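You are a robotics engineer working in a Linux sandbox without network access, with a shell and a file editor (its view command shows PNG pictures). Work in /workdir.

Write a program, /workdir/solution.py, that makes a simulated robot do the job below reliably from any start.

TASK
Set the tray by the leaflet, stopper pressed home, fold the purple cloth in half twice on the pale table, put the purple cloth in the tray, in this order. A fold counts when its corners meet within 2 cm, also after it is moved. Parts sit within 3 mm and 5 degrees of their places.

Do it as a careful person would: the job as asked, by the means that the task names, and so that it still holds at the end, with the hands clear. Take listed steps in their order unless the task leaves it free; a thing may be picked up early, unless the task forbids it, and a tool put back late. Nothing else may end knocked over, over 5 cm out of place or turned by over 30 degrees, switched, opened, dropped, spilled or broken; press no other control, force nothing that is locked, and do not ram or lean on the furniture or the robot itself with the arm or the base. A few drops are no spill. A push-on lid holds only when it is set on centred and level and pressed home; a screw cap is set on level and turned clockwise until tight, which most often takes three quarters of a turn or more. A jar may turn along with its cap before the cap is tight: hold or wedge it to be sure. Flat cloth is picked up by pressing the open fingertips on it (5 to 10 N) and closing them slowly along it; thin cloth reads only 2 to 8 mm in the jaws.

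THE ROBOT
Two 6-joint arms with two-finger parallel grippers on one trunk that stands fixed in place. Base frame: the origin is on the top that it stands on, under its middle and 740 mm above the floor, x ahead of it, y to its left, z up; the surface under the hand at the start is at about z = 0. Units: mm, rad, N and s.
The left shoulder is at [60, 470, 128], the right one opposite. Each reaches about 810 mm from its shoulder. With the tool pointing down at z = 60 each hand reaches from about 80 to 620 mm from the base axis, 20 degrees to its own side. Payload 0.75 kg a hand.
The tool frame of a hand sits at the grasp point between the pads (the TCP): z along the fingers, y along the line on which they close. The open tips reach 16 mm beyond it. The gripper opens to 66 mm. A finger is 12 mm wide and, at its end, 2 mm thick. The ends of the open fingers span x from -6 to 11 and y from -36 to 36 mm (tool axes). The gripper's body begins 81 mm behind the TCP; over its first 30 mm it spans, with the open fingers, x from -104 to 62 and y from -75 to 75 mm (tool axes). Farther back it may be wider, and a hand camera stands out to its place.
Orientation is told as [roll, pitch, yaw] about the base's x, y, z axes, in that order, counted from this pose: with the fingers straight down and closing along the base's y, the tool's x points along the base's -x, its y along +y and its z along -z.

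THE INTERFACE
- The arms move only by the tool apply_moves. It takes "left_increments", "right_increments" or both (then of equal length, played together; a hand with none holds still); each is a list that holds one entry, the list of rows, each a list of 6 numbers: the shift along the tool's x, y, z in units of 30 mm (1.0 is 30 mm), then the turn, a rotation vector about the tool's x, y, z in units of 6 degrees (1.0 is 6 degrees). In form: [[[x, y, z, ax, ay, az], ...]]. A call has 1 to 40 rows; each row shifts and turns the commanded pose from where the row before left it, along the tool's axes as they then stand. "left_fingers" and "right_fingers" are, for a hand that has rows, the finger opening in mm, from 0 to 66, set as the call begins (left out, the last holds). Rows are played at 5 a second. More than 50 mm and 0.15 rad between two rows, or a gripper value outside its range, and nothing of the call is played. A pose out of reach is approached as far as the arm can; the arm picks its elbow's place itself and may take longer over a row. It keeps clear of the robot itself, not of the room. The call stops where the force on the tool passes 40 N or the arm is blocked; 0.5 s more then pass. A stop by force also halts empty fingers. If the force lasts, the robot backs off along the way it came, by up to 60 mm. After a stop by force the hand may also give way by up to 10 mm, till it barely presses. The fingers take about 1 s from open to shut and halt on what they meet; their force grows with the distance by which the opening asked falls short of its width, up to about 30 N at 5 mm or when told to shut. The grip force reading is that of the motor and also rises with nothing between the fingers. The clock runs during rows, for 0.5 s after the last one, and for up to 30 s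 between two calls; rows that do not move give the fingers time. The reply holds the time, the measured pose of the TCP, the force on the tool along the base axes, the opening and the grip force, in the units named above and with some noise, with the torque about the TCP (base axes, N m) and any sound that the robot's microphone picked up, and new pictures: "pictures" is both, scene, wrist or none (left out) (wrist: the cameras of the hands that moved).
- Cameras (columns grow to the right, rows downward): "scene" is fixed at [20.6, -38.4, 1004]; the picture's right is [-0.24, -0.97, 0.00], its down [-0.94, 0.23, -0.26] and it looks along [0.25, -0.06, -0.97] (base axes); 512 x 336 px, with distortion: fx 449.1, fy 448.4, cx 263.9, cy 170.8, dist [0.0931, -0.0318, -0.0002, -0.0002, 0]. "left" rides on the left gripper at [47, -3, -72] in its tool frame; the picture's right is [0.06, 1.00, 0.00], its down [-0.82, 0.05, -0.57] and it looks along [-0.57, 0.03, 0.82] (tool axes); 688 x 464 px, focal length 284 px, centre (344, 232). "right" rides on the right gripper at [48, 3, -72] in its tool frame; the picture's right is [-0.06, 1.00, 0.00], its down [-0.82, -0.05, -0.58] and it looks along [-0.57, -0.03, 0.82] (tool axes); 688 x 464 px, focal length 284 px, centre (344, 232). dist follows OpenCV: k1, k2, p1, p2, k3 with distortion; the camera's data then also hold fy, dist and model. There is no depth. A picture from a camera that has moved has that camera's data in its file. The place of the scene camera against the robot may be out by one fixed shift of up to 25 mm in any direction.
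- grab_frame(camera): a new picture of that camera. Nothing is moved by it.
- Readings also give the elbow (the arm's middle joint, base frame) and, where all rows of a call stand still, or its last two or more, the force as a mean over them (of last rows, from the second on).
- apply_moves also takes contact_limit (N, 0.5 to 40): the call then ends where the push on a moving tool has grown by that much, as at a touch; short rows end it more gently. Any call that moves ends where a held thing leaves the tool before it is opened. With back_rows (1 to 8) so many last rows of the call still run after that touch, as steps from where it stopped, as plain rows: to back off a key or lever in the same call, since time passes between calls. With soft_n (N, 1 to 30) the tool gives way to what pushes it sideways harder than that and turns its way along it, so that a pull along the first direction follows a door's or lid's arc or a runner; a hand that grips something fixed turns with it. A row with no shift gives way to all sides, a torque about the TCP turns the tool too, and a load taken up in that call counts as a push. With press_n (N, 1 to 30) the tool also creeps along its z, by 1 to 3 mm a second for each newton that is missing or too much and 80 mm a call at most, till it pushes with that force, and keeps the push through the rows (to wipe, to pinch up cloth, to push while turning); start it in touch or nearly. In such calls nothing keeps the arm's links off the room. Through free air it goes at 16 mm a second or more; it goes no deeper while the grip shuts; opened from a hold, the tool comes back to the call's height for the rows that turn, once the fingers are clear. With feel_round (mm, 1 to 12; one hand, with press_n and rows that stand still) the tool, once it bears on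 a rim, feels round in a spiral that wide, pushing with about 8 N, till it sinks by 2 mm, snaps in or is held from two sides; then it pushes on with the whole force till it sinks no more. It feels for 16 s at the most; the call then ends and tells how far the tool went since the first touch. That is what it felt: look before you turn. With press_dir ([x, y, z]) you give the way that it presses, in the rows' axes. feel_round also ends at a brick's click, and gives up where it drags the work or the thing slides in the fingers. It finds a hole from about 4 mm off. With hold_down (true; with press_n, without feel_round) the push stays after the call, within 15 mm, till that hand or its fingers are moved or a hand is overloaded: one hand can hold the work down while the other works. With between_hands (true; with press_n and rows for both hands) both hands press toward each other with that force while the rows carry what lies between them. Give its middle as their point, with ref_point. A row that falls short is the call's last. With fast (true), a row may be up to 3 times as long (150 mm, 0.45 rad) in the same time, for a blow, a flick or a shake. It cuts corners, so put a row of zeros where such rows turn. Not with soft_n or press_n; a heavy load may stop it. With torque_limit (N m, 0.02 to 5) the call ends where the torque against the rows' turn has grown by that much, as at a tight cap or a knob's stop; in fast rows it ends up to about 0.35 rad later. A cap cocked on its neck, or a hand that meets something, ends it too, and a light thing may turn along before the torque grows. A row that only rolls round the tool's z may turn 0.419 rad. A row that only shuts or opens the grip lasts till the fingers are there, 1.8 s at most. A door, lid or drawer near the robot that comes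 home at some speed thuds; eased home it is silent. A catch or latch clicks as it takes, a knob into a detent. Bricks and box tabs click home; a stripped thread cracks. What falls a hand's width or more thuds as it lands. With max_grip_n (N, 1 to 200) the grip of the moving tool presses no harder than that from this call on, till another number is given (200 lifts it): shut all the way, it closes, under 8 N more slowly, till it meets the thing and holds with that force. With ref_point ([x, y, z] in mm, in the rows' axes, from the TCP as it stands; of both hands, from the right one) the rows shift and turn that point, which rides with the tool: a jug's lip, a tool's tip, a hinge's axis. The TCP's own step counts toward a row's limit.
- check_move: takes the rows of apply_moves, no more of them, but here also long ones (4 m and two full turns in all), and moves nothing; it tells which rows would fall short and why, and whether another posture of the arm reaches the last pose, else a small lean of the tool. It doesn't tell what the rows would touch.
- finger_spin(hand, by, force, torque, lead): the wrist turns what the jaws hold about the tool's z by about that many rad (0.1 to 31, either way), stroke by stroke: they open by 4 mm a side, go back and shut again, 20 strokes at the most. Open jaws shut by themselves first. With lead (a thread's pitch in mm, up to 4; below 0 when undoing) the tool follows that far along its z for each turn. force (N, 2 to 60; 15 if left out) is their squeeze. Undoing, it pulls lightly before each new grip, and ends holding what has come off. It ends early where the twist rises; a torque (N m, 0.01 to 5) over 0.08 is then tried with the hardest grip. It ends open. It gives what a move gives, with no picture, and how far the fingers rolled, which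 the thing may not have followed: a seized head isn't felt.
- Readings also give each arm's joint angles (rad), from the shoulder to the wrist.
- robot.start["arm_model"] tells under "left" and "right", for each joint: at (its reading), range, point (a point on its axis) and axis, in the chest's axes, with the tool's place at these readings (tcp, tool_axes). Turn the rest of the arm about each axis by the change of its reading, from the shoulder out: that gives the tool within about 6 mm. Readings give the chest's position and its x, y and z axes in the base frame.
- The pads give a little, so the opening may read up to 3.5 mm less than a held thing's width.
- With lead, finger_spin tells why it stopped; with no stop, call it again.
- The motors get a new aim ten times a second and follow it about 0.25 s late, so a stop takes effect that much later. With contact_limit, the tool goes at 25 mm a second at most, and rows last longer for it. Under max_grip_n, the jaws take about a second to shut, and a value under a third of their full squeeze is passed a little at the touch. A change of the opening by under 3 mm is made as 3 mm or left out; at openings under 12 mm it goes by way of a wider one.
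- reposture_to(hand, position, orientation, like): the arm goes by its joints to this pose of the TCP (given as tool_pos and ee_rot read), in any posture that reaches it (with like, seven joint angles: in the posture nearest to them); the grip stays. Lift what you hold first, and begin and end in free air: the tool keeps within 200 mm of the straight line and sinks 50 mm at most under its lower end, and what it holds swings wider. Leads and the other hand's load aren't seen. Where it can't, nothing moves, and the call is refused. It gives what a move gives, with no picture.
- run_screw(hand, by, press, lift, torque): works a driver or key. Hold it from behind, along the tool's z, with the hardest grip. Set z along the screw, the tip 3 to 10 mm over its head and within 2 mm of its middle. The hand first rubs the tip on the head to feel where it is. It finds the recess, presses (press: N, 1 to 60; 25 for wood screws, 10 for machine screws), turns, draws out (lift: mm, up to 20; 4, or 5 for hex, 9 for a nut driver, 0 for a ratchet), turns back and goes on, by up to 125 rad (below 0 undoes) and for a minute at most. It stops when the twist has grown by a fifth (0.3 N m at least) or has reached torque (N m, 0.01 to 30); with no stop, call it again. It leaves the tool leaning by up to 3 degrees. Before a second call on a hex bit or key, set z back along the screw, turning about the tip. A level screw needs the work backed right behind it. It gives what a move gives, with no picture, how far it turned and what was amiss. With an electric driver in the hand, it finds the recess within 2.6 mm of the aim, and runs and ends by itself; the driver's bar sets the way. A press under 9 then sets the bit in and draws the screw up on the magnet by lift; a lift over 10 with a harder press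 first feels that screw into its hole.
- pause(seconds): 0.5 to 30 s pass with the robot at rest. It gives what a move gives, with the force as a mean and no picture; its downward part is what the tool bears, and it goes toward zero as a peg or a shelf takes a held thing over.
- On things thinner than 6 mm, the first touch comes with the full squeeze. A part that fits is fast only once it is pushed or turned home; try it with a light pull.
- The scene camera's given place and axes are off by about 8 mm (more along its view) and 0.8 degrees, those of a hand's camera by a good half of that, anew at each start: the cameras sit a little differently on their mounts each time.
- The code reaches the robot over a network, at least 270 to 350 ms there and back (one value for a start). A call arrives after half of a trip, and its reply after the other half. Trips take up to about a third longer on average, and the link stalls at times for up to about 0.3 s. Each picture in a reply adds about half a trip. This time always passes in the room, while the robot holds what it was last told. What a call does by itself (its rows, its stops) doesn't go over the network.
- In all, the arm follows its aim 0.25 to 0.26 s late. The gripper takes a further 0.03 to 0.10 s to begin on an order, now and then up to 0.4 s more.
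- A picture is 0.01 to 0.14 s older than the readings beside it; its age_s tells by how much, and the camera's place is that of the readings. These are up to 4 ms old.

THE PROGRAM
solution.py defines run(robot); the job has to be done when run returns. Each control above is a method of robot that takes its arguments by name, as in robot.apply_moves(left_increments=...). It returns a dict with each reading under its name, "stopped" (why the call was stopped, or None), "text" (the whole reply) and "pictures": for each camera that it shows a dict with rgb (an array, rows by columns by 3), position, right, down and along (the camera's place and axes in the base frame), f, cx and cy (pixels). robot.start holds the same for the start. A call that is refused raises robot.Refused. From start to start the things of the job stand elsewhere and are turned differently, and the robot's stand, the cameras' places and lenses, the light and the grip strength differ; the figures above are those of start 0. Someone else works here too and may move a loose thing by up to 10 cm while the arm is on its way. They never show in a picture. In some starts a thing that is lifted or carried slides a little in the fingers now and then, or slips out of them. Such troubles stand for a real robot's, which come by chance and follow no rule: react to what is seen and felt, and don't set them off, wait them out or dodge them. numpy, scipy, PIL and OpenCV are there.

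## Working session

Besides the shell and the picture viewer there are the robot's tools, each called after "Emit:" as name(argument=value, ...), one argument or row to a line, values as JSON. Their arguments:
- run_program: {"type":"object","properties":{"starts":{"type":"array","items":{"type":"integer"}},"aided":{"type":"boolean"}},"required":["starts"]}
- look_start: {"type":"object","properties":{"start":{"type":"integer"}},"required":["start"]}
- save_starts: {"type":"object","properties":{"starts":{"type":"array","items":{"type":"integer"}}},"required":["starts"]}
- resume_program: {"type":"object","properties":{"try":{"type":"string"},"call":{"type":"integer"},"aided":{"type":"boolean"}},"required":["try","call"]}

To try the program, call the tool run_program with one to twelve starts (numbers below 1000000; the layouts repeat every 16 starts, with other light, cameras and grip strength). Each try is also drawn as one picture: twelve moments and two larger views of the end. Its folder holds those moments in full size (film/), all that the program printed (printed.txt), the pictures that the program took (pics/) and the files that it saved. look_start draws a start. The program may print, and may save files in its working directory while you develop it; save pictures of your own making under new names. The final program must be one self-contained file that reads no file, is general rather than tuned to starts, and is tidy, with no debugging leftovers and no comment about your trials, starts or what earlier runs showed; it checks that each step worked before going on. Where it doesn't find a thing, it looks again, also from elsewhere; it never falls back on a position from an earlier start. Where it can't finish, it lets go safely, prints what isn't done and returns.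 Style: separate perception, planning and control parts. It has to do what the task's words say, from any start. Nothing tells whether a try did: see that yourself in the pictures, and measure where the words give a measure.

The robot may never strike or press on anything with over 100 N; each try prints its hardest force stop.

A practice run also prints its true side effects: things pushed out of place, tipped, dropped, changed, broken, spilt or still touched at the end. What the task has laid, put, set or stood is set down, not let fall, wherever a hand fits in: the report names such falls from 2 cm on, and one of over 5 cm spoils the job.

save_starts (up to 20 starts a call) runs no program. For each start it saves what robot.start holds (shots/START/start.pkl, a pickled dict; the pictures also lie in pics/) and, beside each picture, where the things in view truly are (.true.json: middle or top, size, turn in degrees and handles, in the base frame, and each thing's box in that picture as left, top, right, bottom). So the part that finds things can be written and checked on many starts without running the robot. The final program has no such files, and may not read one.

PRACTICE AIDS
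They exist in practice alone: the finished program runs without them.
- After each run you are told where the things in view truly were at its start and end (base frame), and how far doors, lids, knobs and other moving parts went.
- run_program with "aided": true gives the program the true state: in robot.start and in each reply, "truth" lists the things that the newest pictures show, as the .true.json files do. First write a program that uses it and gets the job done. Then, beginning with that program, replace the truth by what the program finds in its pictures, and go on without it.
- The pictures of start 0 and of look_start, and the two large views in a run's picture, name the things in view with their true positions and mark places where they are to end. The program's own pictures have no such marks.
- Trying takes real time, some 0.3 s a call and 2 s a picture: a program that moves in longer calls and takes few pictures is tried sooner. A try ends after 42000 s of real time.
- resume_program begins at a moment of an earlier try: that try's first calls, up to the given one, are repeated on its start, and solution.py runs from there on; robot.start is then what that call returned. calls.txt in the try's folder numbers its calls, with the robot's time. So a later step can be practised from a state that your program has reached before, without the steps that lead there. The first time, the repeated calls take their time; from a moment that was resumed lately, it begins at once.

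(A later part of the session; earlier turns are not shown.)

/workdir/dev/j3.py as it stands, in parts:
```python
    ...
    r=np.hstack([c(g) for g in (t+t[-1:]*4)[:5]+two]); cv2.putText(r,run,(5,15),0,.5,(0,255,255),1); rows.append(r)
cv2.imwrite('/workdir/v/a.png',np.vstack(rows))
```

```bash
cd /workdir; cat src/30_cloth_seeing.py src/45_cloth_planning.py src/85_dev.py src/90_main.py
```

```text
# =============================================================================
# Perception: the cloth
# =============================================================================

CLOTH = 290.0       # the cloth's side
FLAP = 48.0         # the strip that is doubled over while the cloth hangs open between the hands
EAR = 12.0          # a corner that falls short by more than this is turned in, not just wrinkled
QUADRANTS = np.array([(1, 1), (-1, 1), (-1, -1), (1, -1)])


def grown(mask, radius):
    return ndimage.distance_transform_edt(~mask) <= radius if mask.any() else mask


def largest_patch(mask):
    labels, count = ndimage.label(mask)
    if not count:
        return mask
    return ndimage.binary_fill_holes(labels == np.argmax(np.bincount(labels.ravel())[1:]) + 1)


def cloth_pixels(view, dark_ground=False):
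    """Masks of the purple cloth with its white stripes, and of bare wood."""
    red, blue, light = view.tints
    glare = grown(~grown(view.rgb[..., 1] < 250, 6), 6)
    sunlit = (view.rgb[..., 2] > 248) & (blue + view.cast[1] > 0.08) & (red > 0.04)
    clear = view.clear & ~glare
    purple = ndimage.binary_opening(((blue > 0.24) & (red > -0.12) & (light > 45) | sunlit) & clear,
                                    iterations=2)
    cloth = grown(purple, 12) & (blue > 0.0) & (red > -0.15) & clear
    if dark_ground and purple.any():
        cloth &= light > np.where(purple, 0.4, 0.6) * np.median(light[purple])
    cloth = ndimage.binary_propagation(purple & cloth, mask=ndimage.binary_opening(cloth))
    wood = (blue < -0.04) & (red > 0.04) & (light > 50)
    return cloth, view.clear & ~cloth & (dark_ground | wood | glare)


def shirt_pixels(view):
    red, blue, light = view.tints
    yellow = ndimage.binary_opening((blue < -0.45) & (red < -0.55 * blue) & (light > 30), iterations=3)
    return grown(yellow, 8)


class Heap:
    """The space that a heap of cloth may take up: a mound over the footprint that the views show."""

    STEP = 8.0

    def __init__(self, views, masks, area, height, smoothing):
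        xs, ys = np.arange(*area[:2], self.STEP), np.arange(*area[2:], self.STEP)
        spots = lattice(xs, ys)
        base = (vote(views, masks, at_level(spots, 3.0)) > 0.65).reshape(len(xs), len(ys))
        base = largest_patch(~grown(~grown(largest_patch(base), smoothing), smoothing))
        tops = np.minimum(10 + 1.3 * self.STEP * ndimage.distance_transform_edt(base), height) * base
        self.base = spots[base.ravel()]
        self.tree = cKDTree(np.concatenate([at_level(spots[tops.ravel() > z], z)
                                            for z in np.arange(3.0, height, self.STEP)]))

    def distance(self, points):
        return np.minimum(self.tree.query(points, distance_upper_bound=150)[0], 150) - self.STEP / 2


@dataclass
class Corner:
    """The place where two hems meet at a right angle, or would if the tip were not curled."""
    point: np.ndarray
    bisector: float

    def hem(self, toward):
        """The headings along the hem that runs more toward a direction, and from it into the cloth."""
        side = np.sign(wrap(toward - self.bisector))
        return self.bisector + side * np.pi / 4, self.bisector - side * np.pi / 4


class TopView:
    """The cloth's outline on the table at one pixel per mm, carved from several views."""

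    CORNER, SIZE = np.array([0.0, -520.0]), (600, 940)

    def __init__(self, views, level=1.5, dark_ground=False):
        grid = np.stack([*np.meshgrid(*map(np.arange, self.SIZE), indexing="ij")], -1) + self.CORNER
        grid = np.concatenate([grid, np.full(self.SIZE + (1,), level)], -1)
        cloth, bare = np.zeros(self.SIZE, np.float32), np.zeros(self.SIZE, np.float32)
        self.rgb, sharpest = np.zeros(self.SIZE + (3,), np.uint8), np.zeros(self.SIZE)
        for view in views:
            pixels = view.project(grid).astype(np.float32)
            masks = np.dstack([*cloth_pixels(view, dark_ground), view.clear]).astype(np.float32)
            masks = cv2.remap(masks, pixels, None, cv2.INTER_LINEAR)
            weight = (view.camera.p[2] / np.sum((grid - view.camera.p) ** 2, -1) * 300) ** 2
            cloth += weight * masks[..., 0]
            bare += weight * masks[..., 1]
            better = weight * (masks[..., 2] > 0.99) > sharpest
            self.rgb[better] = cv2.remap(view.rgb, pixels, None, cv2.INTER_LINEAR)[better]
            sharpest[better] = weight[better]
        self.bare = bare > 0.6 * cloth + 1e-3
        self.cloth = largest_patch(ndimage.binary_opening((cloth > 0.01) & ~self.bare))
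        self.depth = (ndimage.distance_transform_edt(self.cloth)
                      - ndimage.distance_transform_edt(~self.cloth))
        contours = cv2.findContours(self.cloth.astype(np.uint8), cv2.RETR_EXTERNAL,
                                    cv2.CHAIN_APPROX_NONE)[0]
        if not contours:
            raise Setback("the cloth cannot be seen")
        self.outline = max(contours, key=len)[:, 0, ::-1] + self.CORNER

    def sample(self, image, points):
        return ndimage.map_coordinates(image, (np.asarray(points, float) - self.CORNER).T, order=1)

    def gap(self, point):
        """How far a point lies outside the cloth."""
        return -self.sample(self.depth, [point])[0]

    @cached_property
    def spots(self):
        return np.argwhere(self.cloth) + self.CORNER

    def agrees_with(self, earlier):
        """Whether the cloth still lies where an earlier view has shown it."""
        changed = self.bare & (earlier.depth > 7) | self.cloth & (earlier.depth < -25)
        say("changed", changed.sum())  #D
        return changed.sum() < 500

    def tip(self, direction, near=None, radius=45):
        """The outline's farthest point in a direction, if need be of those near a place."""
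        points = self.outline
        if near is not None:
            points = points[np.linalg.norm(points - near, axis=1) < radius]
        if not len(points):
            raise Setback("the cloth is not where it should be")
        reach = points @ unit(direction)
        return points[reach > reach.max() - 1.0].mean(0)

    def far_tip(self, origin, toward):
        """The tip that lies farthest from a place toward a heading; a clean corner is preferred."""
        tips = [self.tip(along(toward + swerve)) for swerve in (0.0, -0.5, 0.5)]
        return max(tips, key=lambda tip: dist(tip, origin) + 25 * self.is_corner(tip))

    def inward(self, point, radius=40):
        """The heading from a point of the outline into the cloth."""
        spots = self.spots - point
        return heading(spots[np.linalg.norm(spots, axis=1) < radius].mean(0))

    def is_corner(self, tip):
        """Whether the cloth fills a right angle at a tip, as a corner that is not curled does."""
        radii = np.linalg.norm(self.spots - tip, axis=1)
        angles = [np.sum((a <= radii) & (radii < b)) * 2 / (b * b - a * a) for a, b in ((12, 25), (25, 45))]
        say("angles", np.degrees(angles))  #D
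        return all(80 < angle < 112 for angle in np.degrees(angles))

    def weave(self, point, radius):
        """The heading of the stripes round a point, to which all hems run parallel or square."""
        pale = ndimage.gaussian_filter(self.rgb[..., 1] / (self.rgb[..., 2] + 1.0), 1.5)
        spots = self.spots[np.linalg.norm(self.spots - point, axis=1) < radius]
        spots = spots[self.sample(self.depth, spots) > 7]
        dx, dy = (self.sample(slope, spots) for slope in np.gradient(pale))
        return np.angle(-np.sum((dx + 1j * dy) ** 2)) / 2

    def is_striped_along(self, way, point, radius):
        return abs(wrap(self.weave(point, radius) - way, np.pi)) < np.pi / 4

    def corner(self, tip):
        """The corner at a tip of the outline."""
        inward = self.inward(tip, 60)
        bisector = inward + wrap(self.weave(tip, 80) + np.pi / 4 - inward, np.pi / 2)
        axes = along(bisector + np.array([np.pi / 4, -np.pi / 4]))
        points = self.outline[np.linalg.norm(self.outline - tip, axis=1) < 60]
        return Corner(np.percentile(points @ axes.T, 10, axis=0) @ axes, bisector)

    def edge(self, start, direction):
        """The last point of the cloth on a line from `start`."""
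        line = start + np.arange(0, 260, 0.5)[:, None] * unit(direction)
        inside = np.flatnonzero(self.sample(self.depth, line) > 0.5)
        if not len(inside):
            raise Setback("the cloth is not where it should be")
        return line[inside[-1]]

    def pinch_spot(self, target, yaw, span, margin=5.0):
        """The place nearest to `target` where both open finger tips bear on cloth."""
        offsets = lattice(np.arange(-70, 71), np.arange(-70, 71))
        spots = target + offsets[np.argsort(np.linalg.norm(offsets, axis=1))]
        for aside in (-1, 0, 1):
            foot = aside * (span / 2 + 1) * along(yaw + np.pi / 2)
            spots = spots[self.sample(self.depth, spots + foot) >= margin]
        if not len(spots):
            raise Setback("there is no place to pinch the cloth")
        return spots[0]

    def rectangle(self, size):
        """The rectangle of about a given size that runs along the most of the outline."""
        points = self.outline[::3]

        def score(rows, width):
            local = np.einsum("nmi,nji->nmj", points - rows[:, None, :2],
                              along(rows[:, 2:3] + np.array([0, np.pi / 2])))
            beyond = (np.abs(local) - rows[:, None, 3:] / 2).max(-1)
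            return (np.exp(-(beyond / width) ** 2) - ramp(beyond, width, 4 * width)).mean(1)

        shifts = np.arange(-30, 31, 10)
        rows = lattice(*(c + shifts for c in self.spots.mean(0)), np.radians(np.arange(-45, 45, 5)), size[:1], size[1:])
        best = rows[np.argmax(score(rows, 10))]
        for width in (8, 4):
            best, support = climb(lambda rows: score(rows, width), best, [3, 3, 0.02, 4, 4], 4)
        return Slab((*best[3:], 0), best[:2], best[2], support)

    def flaws(self, sheet):
        """How far the cloth falls short of a rectangle's corners, and misses points along its sides."""
        corners = np.array([sheet.point(*(sign * sheet.size[:2] / 2)) for sign in QUADRANTS])
        sides = np.linspace(corners, np.roll(corners, -1, 0), 21)[3:-3]
        return -self.sample(self.depth, corners), np.abs(self.sample(self.depth, sides.reshape(-1, 2))).reshape(-1, 4).T

    @cached_property
    def opened(self):
        """The cloth as a rectangle if it lies more or less open, with a flap at its far side; else None."""
        sheet = self.rectangle(np.array([len(self.spots) / CLOTH, CLOTH]))
        c, (l, n, r, _) = self.flaws(sheet); say("opened", sheet.centre, np.array(sheet.size[:2]), np.degrees(sheet.yaw), sheet.support, c, l[3:].max(), n.max(), r[:-3].max())  #D
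        return sheet if sheet.size[0] > 195 and abs(sheet.size[1] - CLOTH) < 18 and sheet.support > 0.4 else None

    def ears(self, least=EAR):
        """The near corners of the open cloth that are turned in, by their side."""
        sheet = self.opened
        corners = {hand: Corner(sheet.point(-sheet.size[0] / 2, side * sheet.size[1] / 2),
                                sheet.yaw - side * np.pi / 4) for hand, side in SIDE.items() if sheet}
        return {hand: corner for hand, corner in corners.items() if least < self.gap(corner.point) < 30}

    def hem_is_clean(self):
        """Whether the open cloth has a clean outline everywhere but at its flap."""
        corners, (left, near, right, _) = self.flaws(self.opened)
        return (corners[1:3].max() < EAR and max(*left[3:], *near, *right[:-3]) < 7.5
                and -9 < self.opened.size[1] - CLOTH < 12)

    def folded(self, folds, leniency=0.0):
        """The cloth as a rectangle, if it has the clean outline that so many folds give; else None.

        Layers that miss each other make a folded side too long, by half of what they miss.
        """
        halved = np.array([folds > 1, True])
        size = CLOTH / (1 + halved)
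        sheet = self.rectangle(size)
        (corners, sides), excess = self.flaws(sheet), sheet.size[:2] - size
        say("sheet", folds, sheet.centre, excess, np.degrees(sheet.yaw), sheet.support, corners, sides.max(1), spread())  #D
        clean = (corners.max() < 9 + 5 * leniency and sides.max() < 4.5 + 2.5 * leniency
                 and sheet.support > 0.85 - 0.15 * leniency)
        return sheet if clean and np.all((-9 < excess) & (excess < np.where(halved, 8 + 2 * leniency, 12))) else None


# =============================================================================
# Planning: the cloth
# =============================================================================

TILT = 0.7          # how far the hands lean when they lay four layers, which a sharp bend would shift
TIP_INSET = 34.0    # of a pinch from the tip that it is to lift
SLOPE = 0.35        # of the ridge that rises behind a lifted pinch
NEAREST = 80.0      # how close the tips of two hands that lean apart can come
SCOOPS = [(19, 0.25), (21, 0.35), (18, 0.15), (22, 0.3)]    # depth and roll of the tries to take the packet


def work_centre(room):
    """The middle of the free stretch of table on which the cloth is spread."""
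    centres = lattice([min(275.0, room.leaflet.foot - 195)], np.arange(-140.0, 80.0, 5.0))
    points = at_level(centres[:, None] + lattice(*[np.linspace(-0.5, 0.5, 7) * CLOTH] * 2), 5)
    gaps = np.minimum(room.tray.distance(points), room.board.distance(points) + 10).min(1)
    return centres[np.argmax(np.minimum(gaps, 45) - 0.1 * np.abs(centres[:, 1]))]


def leaning(room, arm, point, axes):
    """The tool pose with the tips at a point, swung from `axes` no more than reach and room ask."""
    best, best_gap, bearing = None, -np.inf, arm.bearing(point)
    for lean in np.arange(0.0, 1.5, 0.05):
        for toward in (bearing, bearing + np.pi, heading(-point), 0.0)[:4 if 0 < lean < 0.7 else 1]:
            pose = tips_at(point, turn(lean * at(along(toward - np.pi / 2), 0)) @ axes)
            if arm.margin(pose) > 0.11:
                gap = room.clearance(pose.apply(HAND_BODY)).min()
                if gap > 20:
                    return pose
                if gap > best_gap + 2:
                    best, best_gap = pose, gap
    if best_gap < 3:
        raise Setback(f"the {arm.name} hand cannot reach {np.round(point)}")
    return best


def pinch_pose(room, arm, xy, line, prefer=None, roll=0.0):
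    """The pose for a pinch at xy with the tool's x along a line, of the two ways round the better.

    Returns it with its yaw.
    """
    prefer = arm.bearing(xy) if prefer is None else prefer
    nearest = prefer + wrap(line - prefer, np.pi)
    level = max(room.level(xy + aside * along(line + np.pi / 2)) for aside in (-22, 0, 22))
    for yaw in (nearest, nearest - np.pi * np.sign(nearest - arm.bearing(xy))):
        for lean in np.arange(0.0, 0.9, 0.05):
            toward = yaw + np.pi * (np.cos(yaw - arm.bearing(xy)) < 0)
< truncated lines 292-299 >
...ger_room(room, xy, line, span):
    """The room round both open tips of a pinch: on the table, on the board or in the compartment."""
    feet = xy + np.outer((-0.5, 0, 0.5), span * along(line + np.pi / 2))
    return np.maximum(room.clearance(at_level(feet, 18), board=False), -room.compartment.aside(feet)).min()


@dataclass
class Grip:
    """A place at which the cloth is to be pinched, and the heading from there into it."""
    xy: np.ndarray
    body: float
    at_tip: bool = True

    @property
    def spot(self):
        return self.xy + TIP_INSET * self.at_tip * along(self.body)


def grip_merit(room, arm, grip):
    """Rates how well a hand gets at a grip: 0 is ideal, None is not possible."""
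    gap = finger_room(room, grip.spot, grip.body, 44)
    if gap < 12 + 8 * grip.at_tip:
        return None
    try:
        pose = pinch_pose(room, arm, grip.spot, grip.body)[0]
    except Setback:
        return None
    return min(gap - 30, 0) / 20 - angle_between(pose.R[:, 2], -UP)


def first_grips(room, arms, top):
    """Hands and grips by which cloth in any state can be lifted, the tip that sticks out most first.

    A corner that is tucked under comes before all: spread from there by the hand of the other
    side, it ends up turned upward.
    """
    middle, depths, choices = work_centre(room), top.sample(top.depth, top.spots), []
    for hand, ear in top.ears().items():
        grip = Grip(ear.point, ear.bisector)
        choices += [(20.4, OTHER[hand], grip), (20.0, hand, grip)]
    tips = [top.tip(along(angle)) for angle in np.radians(np.arange(0, 360, 15))]
    tips = [tip for k, tip in enumerate(tips) if k == 0 or dist(tip, tips[k - 1]) > 12]
    heart, inner = top.spots[np.argmax(depths)], top.spots[depths > min(22, 0.8 * depths.max())]
    grips = [(np.linalg.norm((tip - heart) / (28, 20)), Grip(tip, top.inward(tip, 60))) for tip in tips]
    grips += [(-dist(spot, middle) / 300, Grip(spot, room.tray.yaw + quarter * np.pi / 2, False))
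              for spot in inner[::len(inner) // 40 + 1] for quarter in (0, 1)]
    choices += [(worth, "left" if grip.xy[1] > middle[1] else "right", grip) for worth, grip in grips]
    merits = [grip_merit(room, arms[hand], grip) for _, hand, grip in choices]
    order = sorted((-choices[k][0] - merit, k) for k, merit in enumerate(merits) if merit is not None)
    return [choices[k][1:] for _, k in order]


def corner_grip(top, tip, toward):
    """The grip for a flap's crease on one hem of a corner; the tip itself if that hem is not straight."""
    corner = top.corner(tip)
    way, inward = corner.hem(toward)
    line = corner.point + (FLAP + np.arange(-20, 21, 4))[:, None] * along(way)
    say("hem", top.sample(top.depth, line), top.sample(top.depth, [corner.point]))  #D
    if np.abs(top.sample(top.depth, line)).max() > 8:
        return Grip(tip, top.inward(tip, 60))
    return Grip(corner.point + FLAP * along(way), inward, False)


def crowding(width):
    """How far two hands that face each other have to lean back, to work so close together."""
    return 0.4 * (width < 240)


def laying_path(start, end, length, height, brush=45):
    """Points for laying down what hangs `length` below the tips, from `start` to `end`.

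    The hem is brushed along the table first, so that it trails and does not curl under.
    """
    way = end - start
    first = min(1 - (length - brush - height + 12) / np.linalg.norm(way), 0.5)
    shares = [0, *np.linspace(first, 1, 6)]
    heights = [length + 8, *np.linspace(length - brush, height, 6)]
    return [at(start, length + 30)] + [at(start + share * way, z) for share, z in zip(shares, heights)]


def sweeping_path(start, end, length, height):
    """Like a laying path, but arched, so that a curled hem is dragged open from its first touch on."""
    drops = np.array([0, 0.06, 0.14, 0.24, 0.4, 0.6, 0.8, 1])
    return [at(start, length + 30)] + [at(end + (1 - drop) ** 2.6 * (start - end), length + drop * (height - length))
                                       for drop in drops]


def tilting(way, angle):
    """The turn that leans a hand toward the way in which it lays, so that its fingers trail."""
    return turn(angle * at(along(way + np.pi / 2), 0))


@dataclass
class Station:
    """A place on the way of a crease that both hands hold."""
    middle: np.ndarray
    across: float       # heading from the right hand to the left
    tilt: np.ndarray

    def tips(self, side, width):
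        return self.middle + at(side * width / 2 * along(self.across), 0)


@dataclass
class Drape:
    """Both hands lift a crease by its ends, and lay what hangs from it down along a path."""
    path: list
    across: float
    tilt: float = 0.0

    @property
    def way(self):
        return heading((self.path[-1] - self.path[0])[:2])

    def stations(self, middle, across):
        """The stations on the way up from where the crease lies, and those on the way down."""
        lays = self.path[1:] + [self.path[-1] + at(18 * along(self.way), -2)]
        lifts = [at(middle, 70), *np.linspace(at(middle, self.path[0][2] + 15), self.path[0], 7)]
        headings = across + np.linspace(-1 / 6, 1, 8).clip(0) * wrap(self.across - across)
        return ([Station(point, turned, np.eye(3)) for point, turned in zip(lifts, headings)],
                [Station(point, self.across, tilting(self.way, self.tilt * (k > 0)))
                 for k, point in enumerate(lays)])


def closed_side(room):
    """The side toward which the first fold is laid."""
    return "left" if work_centre(room)[1] > -25 else "right"


def plan_drape(room, folds):
    """How the cloth is laid that is to have so many folds.

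    Open, it is laid ahead; then to one side; then ahead again.
    """
    centre, side = work_centre(room), SIDE[closed_side(room)]
    if folds == 0:
        return Drape(sweeping_path(np.array([85, centre[1]]), centre + (100, 0), CLOTH - 42, 8), np.pi / 2)
    if folds == 1:
        path = laying_path(centre - (0, 100 * side), centre + (0, 65 * side), CLOTH / 2 - 15, 8)
        return Drape(path, np.pi * (side < 0))
    return Drape(laying_path(centre - (150, 0), centre + (20, 0), CLOTH / 2 - 17, 12, 28), np.pi / 2, TILT)


def crease_ends(room, top, sheet, folds):
    """Where the hands pinch the crease that gives so many folds; for none, that of a flap."""
    ahead = (FLAP, CLOTH / 2, sheet.size[0] / 2)[folds] - sheet.size[0] / 2
    ends = {}
    for hand, side in SIDE.items():
        outward = along(sheet.yaw + side * np.pi / 2)
        inset = 10 if folds < 2 else 6 if hand == closed_side(room) else 23
        ends[hand] = top.edge(sheet.point(ahead, 0), outward) - inset * outward
    show_top(top, "Tends", list(ends.values()))  #D
    return ends


def crease_poses(room, arms, ends):
    """Poses for pinching both ends of a crease. Hands that are close together lean apart."""
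    poses = {}
    for hand, xy in ends.items():
        inward = heading(ends[OTHER[hand]] - xy)
        if dist(*ends.values()) > 235:
            poses[hand] = pinch_pose(room, arms[hand], xy, inward, inward)[0]
        else:
            twist = wrap(inward + np.pi - arms[hand].bearing(xy - (45, 0)))
            yaw = inward + np.pi - twist + np.clip(twist, -2.85, 2.85)
            poses[hand] = tips_at(at(xy, 0), hand_axes(yaw, 0.35, yaw + np.pi))
    return poses


def sloping(poses, high):
    """The poses at the ends of a crease when one end has been lifted, as though all were one piece."""
    top, foot = (poses[hand].apply(TIPS) for hand in (high, OTHER[high]))
    slope, lifted = tilting(heading(foot - top), SLOPE), top + dist(top, foot) * np.sin(SLOPE) * UP
    return {hand: Pose(lifted + slope @ (pose.p - top), slope @ pose.R) for hand, pose in poses.items()}


def straddle(axes, pin, outward, opening, rise):
    """The pose with one finger tip at `pin` and the other `opening` farther out and `rise` higher."""
    slope = tilting(outward, -rise / opening)
    return tips_at(pin + slope @ at(opening / 2 * along(outward), 0), slope @ axes)


def scoop_poses(axes, edge, outward, depth, roll):
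    """Poses by opening: one finger tip stays `depth` within an edge, the other sweeps in along the table."""
    pin, way = at(edge - depth * along(outward), -0.5), at(np.cos(roll) * along(outward), np.sin(roll))
    return {opening: tips_at(pin + opening / 2 * way, axes)
            for opening in (depth + 9, depth + 3, depth - 3, 6)}


def stowing_path(room, start, way):
    """Points for drawing the packet by its last fold over the rim, and the headings that it takes on."""
    box = room.compartment
    ends = [start, start + 70 * along(way), box.point(-220, 0), box.point(-24, 0)]
    shares = np.linspace(0, 1, 14)[1:, None]
    curve = sum(weight * shares ** k * (1 - shares) ** (3 - k) * end
                for k, (weight, end) in enumerate(zip((1, 3, 3, 1), ends)))
    path = [at(xy, min(25 + 15 * k, 65)) for k, xy in enumerate(curve)]
    path += [at(box.point(26, 0), 30), at(box.point(52, 0), TRAY_FLOOR + 7)]
    tail, ways = start - 75 * along(way), []
    for point in path:
        ways.append(heading(point[:2] - tail))
        tail = point[:2] - 75 * along(ways[-1])
    return path, np.array(ways)


import pickle, os, time, sys
DEV = dict(until=6500, again=0, n=0, views=[], log=[])
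def keep(view, tag=""):
    DEV["n"] += 1
    name = f"d{DEV['n']:03d}_{tag}_{view.hand}"
    cv2.imwrite(name + ".png", view.rgb[:, :, ::-1])
    d = {k: getattr(view, k) for k in ("hand", "f", "centre", "q", "opening", "cast")}; d["camera"] = (view.camera.p, view.camera.R); d["tool"] = (view.tool.p, view.tool.R)
    d["name"] = name; d["truth"] = DEV.get("truth"); d["clock"] = DEV.get("clock")
    DEV["views"].append(d)
    pickle.dump(DEV["views"], open("views.pkl", "wb"))
    return view
class Spy:
    def __init__(s, robot): s.r = robot; s.start = robot.start; s.Refused = robot.Refused; s.note(robot.start); s.n = 0
    def note(s, r):
        if r.get("truth"): DEV["truth"] = {**(DEV.get("truth") or {}), **{t["name"]: t for t in r["truth"]}}
        if "clock" in r: DEV["clock"] = r["clock"]
    def __getattr__(s, k):
        f = getattr(s.r, k)
        def g(*a, **kw):
            r = f(*a, **kw); s.note(r); DEV["log"].append((k, kw, {a_: b for a_, b in r.items() if a_ not in ("pictures", "text")})); s.n += 1; DEV["calls"] = s.n
            if r.get("stopped") or "out of reach" in r["text"]: say("  [stop]", r.get("stopped"), [l for l in r["text"].split("\n") if "out of reach" in l])
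            for l in r["text"].split("\n"):
                if "sound" in l or "heard" in l: say("  [snd]", l)
            return r
        return g
np.set_printoptions(precision=1, suppress=True, linewidth=200)
def fmt(x):
    if isinstance(x, (tuple, list)): return "(" + " ".join(map(fmt, x)) + ")"
    if isinstance(x, (float, np.floating)): return f"{x:.3g}"
    if isinstance(x, np.ndarray): return "[" + " ".join(f"{v:.1f}" if abs(v) < 30 else f"{v:.0f}" for v in x.ravel()) + "]"
    return str(x)
def say(*a):
    open("log.txt", "a").write(f"{DEV.get('calls')} t={DEV.get('clock') or 0:.0f} " + " ".join(map(fmt, a)) + "\n")
    if DEV.get("echo"): print(" ".join(map(fmt, a)))


def dump(): pickle.dump(DEV["log"], open("log.pkl", "wb"))
def save_cal(rig, name): pickle.dump({h: (a.offsets, a.mount.p, a.mount.R, a.nominal_mount.p, a.nominal_mount.R) for h, a in rig.arms.items()}, open(name, "wb"))
def load_cal(rig, name):
    for h, (o, p, R, p0, R0) in pickle.load(open(name, "rb")).items(): rig.arms[h].offsets, rig.arms[h].mount = o, Pose(p, R)
def scene(rig, tag=""):
    DEV["n"] += 1
    cv2.imwrite(f"d{DEV['n']:03d}_{tag}_scene.png", rig.robot.grab_frame(camera="scene")["pictures"]["scene"]["rgb"][:, :, ::-1])
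def corners(): return np.array(DEV["truth"]["purple cloth"]["own_corners"])
def spread():
    t = (DEV.get("truth") or {}).get("purple cloth")
    if not t: return ""
    c = corners(); d = sorted(dist(c[i], c[j]) for i in range(4) for j in range(i))
    return "TRUE pairs %.0f %.0f max %.0f" % (d[0], d[1], d[-1])
def cl():
    t = (DEV.get("truth") or {}).get("purple cloth")
    return t and "cloth " + " ".join("(%d %d %d)" % tuple(c) for c in t['own_corners']) + f" open {t['lies_open']} top {t['top_z']:.0f}"


def resumed(robot, cal):
    real = robot.start
    robot.start = pickle.load(open("/workdir/shots/0/start.pkl", "rb"))
    rig = Rig(robot); load_cal(rig, f"/workdir/runs/{cal}/cal.pkl")
    rig.reply = real if "left_tool_pos" in real else robot.pause(seconds=0.5)
    for a in rig.arms.values(): a.read(rig.reply); a.rebase(None, None); a.goal = a.pose
    return rig
NAMES = {"flask": "teal flask", "stopper": "cork stopper", "bowl": "dipping bowl"}
def show(p):
    if p is None: return "None"
    t = (DEV.get("truth") or {}).get(NAMES.get(p.shape.name))
    return f"{p.shape.name} {fmt(p.centre)} tilt {np.degrees(p.tilt):.0f} sup {p.support:.2f}" + (f" | err {fmt(p.centre - t['centre'])} {t['tilt']}" if t else "")
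def room_state(crew):
    r = crew.room
    return dict(leaflet=(r.leaflet.foot, r.leaflet.slant), tray=(r.tray.size, r.tray.centre, r.tray.yaw), board=(r.board.size, r.board.centre, r.board.yaw), shirt=r.shirt.tree.data, parts={s.name: (p.centre, p.axis, p.support) for s, p in r.parts.items()})
def resumed_crew(robot, run):
    crew = Crew.__new__(Crew); crew.rig = resumed(robot, run); crew.arms = crew.rig.arms; d = pickle.load(open(f"/workdir/runs/{run}/room.pkl", "rb"))
    shirt = Heap.__new__(Heap); shirt.tree = cKDTree(d["shirt"])
    crew.room = Room(Leaflet(*d["leaflet"]), Slab(*d["tray"]), Slab(*d["board"]), shirt, None, {s: Part(s, *d["parts"][s.name]) for s in [*SEATS, *RINGS]})
    return crew
# =============================================================================
# The job
# =============================================================================

def do_job(crew, left_to_do):
    views = crew.calibrate()
    crew.map_room(views)
    tray, cloth = TrayWork(crew, views), ClothWork(crew)

    def check_tray():
        if not tray.confirm():
            tray.look_again()
            tray.set_tray(cloth.move_off)
            crew.room.cloth = None

    tray.set_tray(cloth.move_off)
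    check_tray()
    left_to_do.pop(0)
    say("TRAY SET", cloth.centre); pickle.dump(room_state(crew), open("room.pkl", "wb"))  #D
    cloth.do(check_tray)
    check_tray()
    left_to_do.pop(0)


def run(robot):
    robot = Spy(robot)  #D
    crew = Crew(robot)
    left_to_do = ["setting the tray", "folding the cloth and putting it in the tray"]
    try:
        do_job(crew, left_to_do)
    except (Unfinished, robot.Refused) as problem:
        print(f"Not done: {' and '.join(left_to_do)} ({problem}).")
    try:
        crew.put_everything_down()
        if crew.room and crew.room.shirt:
            crew.park(*HANDS)
    except (Unfinished, robot.Refused) as problem:
        print(f"The hands could not be parked ({problem}).")
    say("END", left_to_do, spread(), cl())  #D
```

```bash
cd /workdir; sed -n 66,240p src/75_cloth_work.py; sed -n 40,58p src/45_cloth_planning.py
```

```text
    # ---- handling ------------------------------------------------------------

    def rise(self, hands, level=110):
        low = {hand: raised(self.arms[hand], self.arms[hand].pose, level) for hand in hands
               if self.arms[hand].pose.p[2] < level - 10}
        if low:
            self.rig.move(low)

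    def touch_down(self, poses, span):
        """Presses open finger tips on the cloth. Returns the poses that are then commanded."""
        def lifted(heights):
            return {hand: pose.shifted(heights[hand] * UP) for hand, pose in poses.items()}

        self.rig.move({hand: route(self.room, self.arms[hand], pose, hand_points(span))
                       for hand, pose in lifted(dict.fromkeys(poses, 60)).items()},
                      fingers=dict.fromkeys(poses, span))
        self.rig.move(lifted(dict.fromkeys(poses, 25)))
        self.rig.settle(lifted(dict.fromkeys(poses, 25)), 1.0, 2)
        depths = dict.fromkeys(poses, -1.5)
        for _ in range(5):
            pressed = lifted(depths)
            self.rig.move(pressed, step=10, touching=True)
            lags = {hand: self.arms[hand].pose.p[2] - pressed[hand].p[2] for hand in poses}
            light = [hand for hand in poses
                     if lags[hand] < 2 or lags[hand] < 5.5 and self.arms[hand].force[2] < 6]
            if not light:
                break
            for hand in light:
                depths[hand] -= max(3.2 - lags[hand], 1.5)
        return pressed

    def lift_off(self, poses):
        """Lifts shut fingers just clear of the table. Returns the hands that hold cloth."""
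        for _ in range(3):
            if not self.rig.move({hand: pose.shifted(10 * UP) for hand, pose in poses.items()}, step=8,
                                 rest=4, fingers=dict.fromkeys(poses, 0), touching=True):
                break
        for hand in poses:
            self.arms[hand].rebase(None, None)
        return [hand for hand in poses if self.arms[hand].opening > 1.0]

    def pinch(self, poses, span):
        """Pinches the cloth up with one hand or both. Returns the hands that hold it."""
        self.touch_down(poses, span)
        t0 = DEV["clock"]; down = [(self.arms[h].tips - poses[h].apply(TIPS), self.arms[h].force[2]) for h in poses]  #D
        self.rig.fingers(dict.fromkeys(poses, 0), rows=2)
        first = [self.arms[h].opening for h in poses]  #D
        holding = self.lift_off(poses)
        say("pinch", list(poses), span, down, DEV["clock"] - t0, first, [self.arms[h].opening for h in poses])  #D
        return holding

    def make_way(self, holder, xy):
        """Leans a hand that holds the cloth back from a place at which the other hand is to work."""
        arm = self.arms[holder]
        lean = 1.3 * crowding(dist(arm.tips[:2], xy))
        if lean and holder in self.holds:
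            axes = tilting(heading(arm.tips[:2] - xy), lean) @ hand_axes(arm.pose.yaw)
            self.rig.move({holder: leaning(self.room, arm, arm.tips, axes)})

    def take(self, hand, grip):
        """Looks closely and pinches the cloth; a tip is pinched across the line that halves it."""
        arm, body, prefer = self.arms[hand], grip.body, None if grip.at_tip else grip.body
        self.make_way(OTHER[hand], grip.spot)
        for span in (40, 44, 50, 56):
            yaw = pinch_pose(self.room, arm, grip.spot, body, prefer)[1]
            top = self.close_view(hand, grip.xy + 25 * grip.at_tip * along(body), yaw)
            if grip.at_tip:
                grip = Grip(top.tip(-along(body), grip.xy), body)
            spot = top.pinch_spot(grip.spot, body, span, 5 if grip.at_tip else 7)
            xy = grip.xy; show_top(top, "aim", [spot], box=(max(0, int(xy[0]) - 90), max(0, int(xy[0]) - 90) + 180, int(xy[1]) - 90, int(xy[1]) + 90))  #D
            if finger_room(self.room, spot, body, span) < 10:
                break
            pose, prefer = pinch_pose(self.room, arm, spot, body, yaw)
            self.make_way(OTHER[hand], spot)
            if self.pinch({hand: pose}, span):
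                self.holds[hand] = Hold(hand_axes(prefer), body, span)
                return
        raise Setback("the cloth cannot be pinched up")

    def carry(self, paths, bodies, step=20, rest=1, tilts=None, lean=0.0):
        """Moves the pinches through points; the cloth is to leave them toward the given headings."""
        poses = {}
        for hand, points in paths.items():
            axes = [self.holds[hand].axes_for(body, lean) for body in np.broadcast_to(bodies[hand], len(points))]
            poses[hand] = [leaning(self.room, self.arms[hand], point, tilt @ upright)
                           for point, upright, tilt in zip(points, axes, tilts or itertools.repeat(np.eye(3)))]
        self.rig.move(poses, step=step, rest=rest)
        say("holding", [(h, self.arms[h].opening, self.arms[h].grip) for h in paths])  #D
        if any(self.arms[hand].opening < 1.0 for hand in paths):
            raise Setback("the cloth has slipped out of the fingers")

    def drape(self, folds, width):
        """Lifts the crease that the hands hold `width` apart, lays the cloth down by it and lets go."""
        left, right = (self.arms[hand].tips[:2] for hand in HANDS)
        plan = plan_drape(self.room, folds)
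        lifts, lays = plan.stations((left + right) / 2, heading(left - right))
        for stations, step, rest in ((lifts, 20, 5), (lays, 15, 1)):
            self.carry({hand: [station.tips(side, width) for station in stations]
                        for hand, side in SIDE.items()},
                       {hand: [station.across + np.pi * (side > 0) for station in stations]
                        for hand, side in SIDE.items()},
                       step, rest, [station.tilt for station in stations], 0.0 if folds else crowding(width))
            say("hung" if rest > 1 else "laid", folds, self.arms["left"].tips, cl()); rest > 1 and scene(self.rig, "hung")  #D
        if plan.tilt:
            self.release(HANDS, False)
        else:
            self.stroke_down(HANDS, plan.way)

    def stroke_down(self, hands, way):
        """Lets go of a crease that has been laid, and strokes it flat toward a heading."""
        arms = {hand: self.arms[hand] for hand in hands}
        self.rig.fingers(dict.fromkeys(hands, 12), rows=2)
        self.rig.move({hand: leaning(self.room, arm, arm.tips + at(30 * along(way), 6), arm.pose.R)
                       for hand, arm in arms.items()}, step=10, touching=True)
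        self.draw_back(hands)

    def draw_back(self, hands):
        for hand in hands:
            del self.holds[hand]
        self.rig.move({hand: raised(self.arms[hand], backed_off(self.arms[hand].pose, 70), 0)
                       for hand in hands}, step=20)

    def release(self, hands, press=True):
        """Lets go and draws back; with `press`, the tips open along the table."""
        if press:
            self.rig.move({hand: tips_at(at(self.arms[hand].tips, 0.0), self.arms[hand].pose.R)
                           for hand in hands}, step=8, touching=True)
        self.rig.fingers({hand: self.holds[hand].span for hand in hands}, rows=2)
        self.draw_back(hands)

    def lay_aside(self):
        """After a setback: lowers what the hands still hold over the work area, and lets go."""
        (x, y), self.holds = self.centre, {}
        holding = [hand for hand, arm in self.arms.items() if arm.shut and 0.6 < arm.opening < 14]
        try:
            if len(holding) == 1 and self.arms[holding[0]].tips[2] > 40:
                hand, arm = holding[0], self.arms[holding[0]]
                self.crew.park(OTHER[hand])
                axes, end = hand_axes(arm.pose.yaw), (x, y + 70 * SIDE[hand])
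                points = at(arm.tips, max(arm.tips[2], 300)), at(end, 300), at(end, 50)
                self.rig.move({hand: [leaning(self.room, arm, point, axes) for point in points]}, step=20)
        except Setback:
            pass
        self.crew.put_everything_down()

    def move_off(self, part):
        """Lifts the heap off a part, or just away if the part is unknown, and lowers it elsewhere."""
        room, heap = self.room, self.room.cloth
        if not len(heap.base):
            raise Setback("the cloth cannot be seen")
        near = heap.base.mean(0) if part is None else part.centre[:2]
        spots = heap.base[(heap.distance(at_level(heap.base, 28)) < 2)
                          & (room.clearance(at_level(heap.base, 30)) > 28)]
        xy = min(spots if len(spots) else heap.base, key=lambda spot: dist(spot, near))
        hand = "left" if xy[1] > -10 else "right"
        self.crew.park(OTHER[hand])
        line = heading(near - xy)
        try:
            pose, yaw = pinch_pose(room, self.arms[hand], xy, line)
        except Setback:
            line = self.arms[hand].bearing(xy)
            pose, yaw = pinch_pose(room, self.arms[hand], xy, line)
        if not (self.pinch({hand: pose}, 40) or self.pinch({hand: pose}, 50)):
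            raise Setback("the cloth cannot be pinched up")
        self.holds[hand] = Hold(hand_axes(yaw), line, 44)
        places, gaps = room.free_spots((250, 400), (-140, 80), cloth=False)
        gaps = np.minimum(gaps, np.linalg.norm(places - near, axis=1) - 30)
        place = places[np.argmax(np.minimum(gaps, 130) + 0.15 * places[:, 0])]
        self.carry({hand: [at(xy, 160), at(xy, 340), at(place, 370)]}, {hand: line}, 20, 3)
        self.carry({hand: [at(place, 200), at(place, 55)]}, {hand: line})
        self.release([hand], False)

    # ---- spreading -----------------------------------------------------------

    Returns it with its yaw.
    """
    prefer = arm.bearing(xy) if prefer is None else prefer
    nearest = prefer + wrap(line - prefer, np.pi)
    level = max(room.level(xy + aside * along(line + np.pi / 2)) for aside in (-22, 0, 22))
    for yaw in (nearest, nearest - np.pi * np.sign(nearest - arm.bearing(xy))):
        for lean in np.arange(0.0, 0.9, 0.05):
            toward = yaw + np.pi * (np.cos(yaw - arm.bearing(xy)) < 0)
            pose = tips_at(at(xy, level), turn(roll * at(along(line), 0)) @ hand_axes(yaw, lean, toward))
            if (min(arm.margin(pose), arm.margin(pose.shifted(70 * UP))) > 0.1
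                    and room.clearance(pose.apply(HAND_BODY)).min() > 10):
                return pose, yaw
    raise Setback(f"the {arm.name} hand cannot pinch at {np.round(xy)}")


def finger_room(room, xy, line, span):
    """The room round both open tips of a pinch: on the table, on the board or in the compartment."""
    feet = xy + np.outer((-0.5, 0, 0.5), span * along(line + np.pi / 2))
    return np.maximum(room.clearance(at_level(feet, 18), board=False), -room.compartment.aside(feet)).min()
```

```bash
cd /workdir; cat dev/tb.py; cat dev/lib.py; ls runs/082_start99 | head -20; ls runs/082_start99 | wc -l; sed -n 1,400p runs/082_start99/log.txt | grep -n -E "opened|laid|stroked|SPREAD" | head -50
```

```text
import sys,glob,cv2,numpy as np,re
# usage: tb.py run starts cols scale regex : T pictures cropped round the cloth
run,starts,cols,sc,pat=sys.argv[1],sys.argv[2].split(','),int(sys.argv[3]),float(sys.argv[4]),sys.argv[5]; H=int(sys.argv[6]) if len(sys.argv)>6 else 170
ims=[]
for s in starts:
    for f in sorted(glob.glob(f'runs/{run}_start{s}/d*.png'),key=lambda f:int(f.split('/')[-1][1:].split('_')[0])):
        if not re.search(pat,f.split('/')[-1]): continue
        im=cv2.imread(f); m=np.argwhere((im[20:,30:]==(0,255,255)).all(-1))+(20,30); c=((m.max(0)+m.min(0))//2) if len(m) else (260,375)
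        im=np.pad(im,((H,H),(H,H),(0,0)))[c[0]:c[0]+2*H,c[1]:c[1]+2*H]
        im=cv2.resize(im,None,fx=sc,fy=sc,interpolation=cv2.INTER_AREA); cv2.putText(im,f"{s} {f.split('/')[-1][1:-4]}",(2,im.shape[0]-4),0,.4,(0,255,0),1); ims.append(im)
ims+=[0*ims[0]]*(-len(ims)%cols)
cv2.imwrite('v/a.png',np.vstack([np.hstack(ims[i:i+cols]) for i in range(0,len(ims),cols)]))
import glob, pickle, sys
exec("".join(open(f).read() for f in sorted(glob.glob('/workdir/src/[0-8]*.py'))))
def load_views(run):
    out = []
    for d in pickle.load(open(f'/workdir/runs/{run}/views.pkl', 'rb')):
        v = View(d['hand'], cv2.imread(f"/workdir/runs/{run}/{d['name']}.png")[:, :, ::-1].copy(), d['f'], d['centre'], Pose(*d['camera']), Pose(*d['tool']), d['q'], d['opening'], d.get('cast', (0., 0.)))
        v.name, v.truth, v.clock = d['name'], d['truth'], d['clock']; out.append(v)
    return out
def circle3(c, r, z, n=40): return np.array([[c[0] + r * np.cos(a), c[1] + r * np.sin(a), z] for a in np.linspace(0, 6.283, n)])
def rect3(t, z, key='centre'):
    a = np.radians(t['yaw']); u, w = along(a) * t['size'][0] / 2, along(a + np.pi / 2) * t['size'][1] / 2; c = np.array(t[key][:2])
    return np.array([at(c + i * u + j * w, z) for i, j in ((1, 1), (1, -1), (-1, -1), (-1, 1), (1, 1))])
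def draw(v, curves, S=2, gamma=0.8, colour=(0, 255, 0)):
    im = (255 * (cv2.resize(v.rgb[:, :, ::-1], None, fx=S, fy=S, interpolation=cv2.INTER_CUBIC) / 255.) ** gamma).astype(np.uint8)
    for c in curves:
        p = (v.project(c) + .5) * S - .5
        if len(p) == 1: cv2.circle(im, tuple(np.round(p[0]).astype(int)), 2, colour, -1)
        else: cv2.polylines(im, [np.round(p * 16).astype(np.int32)], False, colour, 1, cv2.LINE_AA, 4)
    return im
def recal(run):
    """views of a run, with poses from a fresh calibration on its survey"""
    st = pickle.load(open("/workdir/shots/0/start.pkl", "rb")); arms = {h: Arm(h, st) for h in HANDS}; vs = load_views(run); f = f"/workdir/runs/{run}/recal.pkl"
    if not os.path.exists(f):
        sv = [v for v in vs if "survey" in v.name]
        cal = Calibration(sv, {h: a.chain for h, a in arms.items()}, {h: [v.tool.inverse() @ v.camera for v in sv if v.hand == h][0] for h in HANDS}); cal.solve()
        pickle.dump(({h: (cal.result(h)[0], cal.result(h)[1].p, cal.result(h)[1].R) for h in HANDS}, cal.points), open(f, "wb"))
    c, pts = pickle.load(open(f, "rb"))
    for v in vs: v.tool = arms[v.hand].chain.forward(v.q + c[v.hand][0]); v.camera = v.tool @ Pose(*c[v.hand][1:])
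    return vs, pts
def crop(v, P, half=45, S=5, curves=(), gamma=0.8):
    im = np.pad(draw(v, curves, S, gamma), ((half * S,) * 2, (half * S,) * 2, (0, 0))); c = np.clip(v.project(P), 0, (687, 463)).astype(int) * S
    return im[c[1]:c[1] + 2 * half * S, c[0]:c[0] + 2 * half * S]
def sheet(ims, cols, name="v/a.png"):
    ims = list(ims) + [0 * ims[0]] * (-len(ims) % cols); cv2.imwrite("/workdir/" + name, np.vstack([np.hstack(ims[i:i + cols]) for i in range(0, len(ims), cols)]))
class Mock:
    """kinematic stand-in: follows rows exactly, shows the start pictures"""
    class Refused(Exception): pass
    def __init__(s, k=0):
        s.start = pickle.load(open(f"/workdir/shots/{k}/start.pkl", "rb")); s.arms = {h: Arm(h, s.start) for h in HANDS}; s.state = dict(s.start, text="", stopped=None)
        s.cmd = {h: a.chain.forward(a.command) for h, a in s.arms.items()}; s.rows = 0
    def apply_moves(s, **kw):
        for h, a in s.arms.items():
            for r in kw.get(h + "_increments", [[]])[0]:
                r = np.array(r); assert np.linalg.norm(r[:3]) * 30 <= 50 and np.linalg.norm(r[3:]) * np.radians(6) <= .15
                s.cmd[h] = s.cmd[h] @ Pose(r[:3] * 30, turn(r[3:] * np.radians(6))); s.rows += 1
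                q = a.chain.inverse(s.cmd[h]); sag, fr = a.lag(q); a.q = np.clip(a.q, q - sag - fr, q - sag + fr)
            p = a.chain.forward(a.q); s.state[h + "_tool_pos"] = p.p; s.state[h + "_ee_rot"] = Rotation.from_matrix(p.R @ TOOL_DOWN).as_euler("xyz")
            s.state[h + "_joint angles"] = np.insert(a.q, 2, 0); s.state[h + "_opening"] = max(2.0, kw.get(h + "_fingers", s.state[h + "_opening"]))
        return dict(s.state)
    def grab_frame(s, camera): return dict(s.state)
    def pause(s, seconds): return dict(s.state)
cal.pkl
calls.txt
d001_survey_left.png
d002_survey_right.png
d003_survey_left.png
d004_survey_right.png
d005_survey_left.png
d006_survey_right.png
d007_survey_left.png
d008_survey_right.png
d009_survey_left.png
d010_survey_right.png
d011_survey_left.png
d012_survey_right.png
d013_survey_left.png
d014_survey_right.png
d015_survey_left.png
d016_survey_right.png
d017_survey_left.png
d018_survey_right.png
952
62:179 t=408 opened [317 44] [114 248] 36.3 0.487 [66 92 16.5 12.1] 83.8 55.7 4.95
63:179 t=408 SPREAD 1 left [332 120] True 88 None
132:299 t=816 laid 0 [391 89 4.2] None
134:305 t=830 opened [301 -10.7] [239 257] 3.32 0.374 [3.5 14.9 4.1 21.2] 12 6.14 20.7
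135:305 t=830 SPREAD 1 left [461 112] True 87 None
153:341 t=953 laid 0 [393 109 5.9] None
155:347 t=965 opened [308 -6.6] [233 288] -3.28 0.583 [18.5 3.7 5.6 -2.2] 6.27 3.2 2.98
161:359 t=1003 laid 0 [392 125 6.4] None
163:365 t=1016 opened [306 -13.9] [243 292] -0.286 0.721 [3.5 21.1 1.7 7.8] 4.64 12.4 2.13
168:374 t=1032 stroked None
170:377 t=1038 opened [307 -14.3] [243 291] -0.286 0.718 [2.5 12.8 2.0 7.5] 5.53 9.35 2.29
176:389 t=1080 laid 0 [393 122 6.8] None
178:395 t=1092 opened [317 -6.6] [235 292] 0.859 0.812 [11.1 -1.9 7.9 9.3] 3.82 2.97 2.27
184:407 t=1134 laid 0 [391 125 2.6] None
186:413 t=1147 opened [325 -14.9] [249 293] 0.573 0.803 [14.2 22.2 -1.1 3.8] 2.21 8.3 2.15
191:424 t=1165 stroked None
193:427 t=1172 opened [325 -15.2] [249 292] 0.716 0.816 [14.4 19.8 -1.3 2.9] 2.4 6.69 2.3
194:427 t=1172 SPREAD 1 right [199 129] True 90 None
213:474 t=1316 laid 0 [396 121 5.6] None
215:480 t=1328 opened [310 -2.4] [222 288] -0.143 0.693 [10.4 -0.9 20.9 9.6] 1.72 7.68 4.48
220:490 t=1346 stroked None
222:493 t=1353 opened [310 -4.4] [221 288] 0.573 0.687 [9.9 -1.2 17.4 10.5] 2.18 9.48 4.35
228:505 t=1394 laid 0 [391 123 5.1] None
230:511 t=1407 opened [325 -5.2] [231 290] -2.99 0.808 [17.9 20.3 -0.7 7.0] 2 6.14 2.93
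235:521 t=1424 stroked None
237:524 t=1431 opened [324 -6.0] [231 290] -2.71 0.796 [18.5 16.7 -1.0 6.7] 2.19 6.95 2.26
243:536 t=1472 laid 0 [391 124 8.1] None
245:542 t=1485 opened [297 -24.1] [233 292] 8.42 0.814 [4.8 0.6 18.6 3.8] 2.61 5.51 3.81
250:550 t=1500 stroked None
252:553 t=1506 opened [297 -24.1] [232 291] 8.42 0.833 [5.1 -0.8 14.6 4.5] 2.62 4.86 2.01
253:553 t=1506 SPREAD 1 right [204 -185] True 89 None
273:594 t=1642 laid 0 [394 117 7.3] None
275:600 t=1654 opened [315 -3.6] [236 290] -6.86 0.61 [14.0 4.0 14.1 4.7] 2.1 4.03 2.27
280:610 t=1671 stroked None
282:613 t=1678 opened [315 -3.4] [237 288] -7.72 0.604 [15.2 3.1 13.4 5.0] 1.69 7.41 2.28
288:626 t=1721 laid 0 [390 123 5.6] None
290:632 t=1734 opened [318 -11.3] [231 290] 1 0.768 [12.1 15.4 -1.2 11.4] 5.56 4.47 2.5
295:640 t=1748 stroked None
297:643 t=1755 opened [318 -11.4] [230 290] 1.29 0.776 [11.9 13.5 0.9 11.8] 5.63 5.58 2.11
303:656 t=1798 laid 0 [393 125 6.5] None
305:662 t=1810 opened [323 -13.9] [232 292] 4.71 0.698 [8.7 1.8 14.5 25.3] 2.16 4.76 1.68
310:672 t=1828 stroked None
312:675 t=1835 opened [322 -14.7] [232 292] 4.57 0.698 [8.1 2.5 13.4 26.6] 2.41 4.61 1.96
313:675 t=1835 SPREAD 1 right [218 -169] True 88 None
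331:712 t=1952 laid 0 [394 122 2.7] None
333:718 t=1964 opened [295 -13.6] [290 290] 3.44 0.683 [8.1 1.4 19.1 17.6] 2.01 7.8 3.41
338:729 t=1983 stroked None
340:732 t=1990 opened [295 -13.4] [290 290] 3.42 0.679 [8.3 1.4 14.7 18.6] 1.79 6.31 3.64
346:745 t=2033 laid 0 [391 121 4.1] None
348:751 t=2046 opened [303 -9.4] [238 292] -2.58 0.814 [2.0 5.3 2.7 5.4] 3.62 2.37 2.97
```

```bash
cd /workdir; ls runs/082_start99 | grep -E "Tover|stroked" | head -50 | tr '\n' ' '; python3 - <<'E'
import glob,cv2,numpy as np,re
fs=sorted(glob.glob('/workdir/runs/082_start99/d*Tover*.png'),key=lambda f:int(f.split('/')[-1][1:].split('_')[0]))[:30]
ims=[];H=170
for f in fs:
    im=cv2.imread(f); m=np.argwhere((im[20:,30:]==(0,255,255)).all(-1))+(20,30); c=((m.max(0)+m.min(0))//2) if len(m) else (260,375)
    im=np.pad(im,((H,H),(H,H),(0,0)))[c[0]:c[0]+2*H,c[1]:c[1]+2*H]
    im=cv2.resize(im,None,fx=.8,fy=.8,interpolation=cv2.INTER_AREA); cv2.putText(im,f.split('/')[-1][1:-4],(2,im.shape[0]-4),0,.4,(0,255,0),1); ims.append(im)
cols=6
cv2.imwrite('/workdir/v/a.png',np.vstack([np.hstack(ims[i:i+cols]) for i in range(0,len(ims),cols)]))
E
```

```text
d133_Tover.png d149_Tover.png d157_Tover.png d162_Tover.png d170_Tover.png d178_Tover.png d183_Tover.png d201_Tover.png d206_Tover.png d214_Tover.png d219_Tover.png d227_Tover.png d232_Tover.png d250_Tover.png d255_Tover.png d263_Tover.png d268_Tover.png d276_Tover.png d281_Tover.png d297_Tover.png d302_Tover.png d310_Tover.png d318_Tover.png d323_Tover.png d341_Tover.png d346_Tover.png d354_Tover.png d359_Tover.png d367_Tover.png d372_Tover.png d421_Tover.png d426_Tover.png d434_Tover.png d442_Tover.png d447_Tover.png d465_Tover.png d470_Tover.png d478_Tover.png d486_Tover.png d494_Tover.png d502_Tover.png d510_Tover.png d518_Tover.png d534_Tover.png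 d562_Tover.png d586_Tover.png d612_Tover.png d617_Tover.png d625_Tover.png d633_Tover.png 
```

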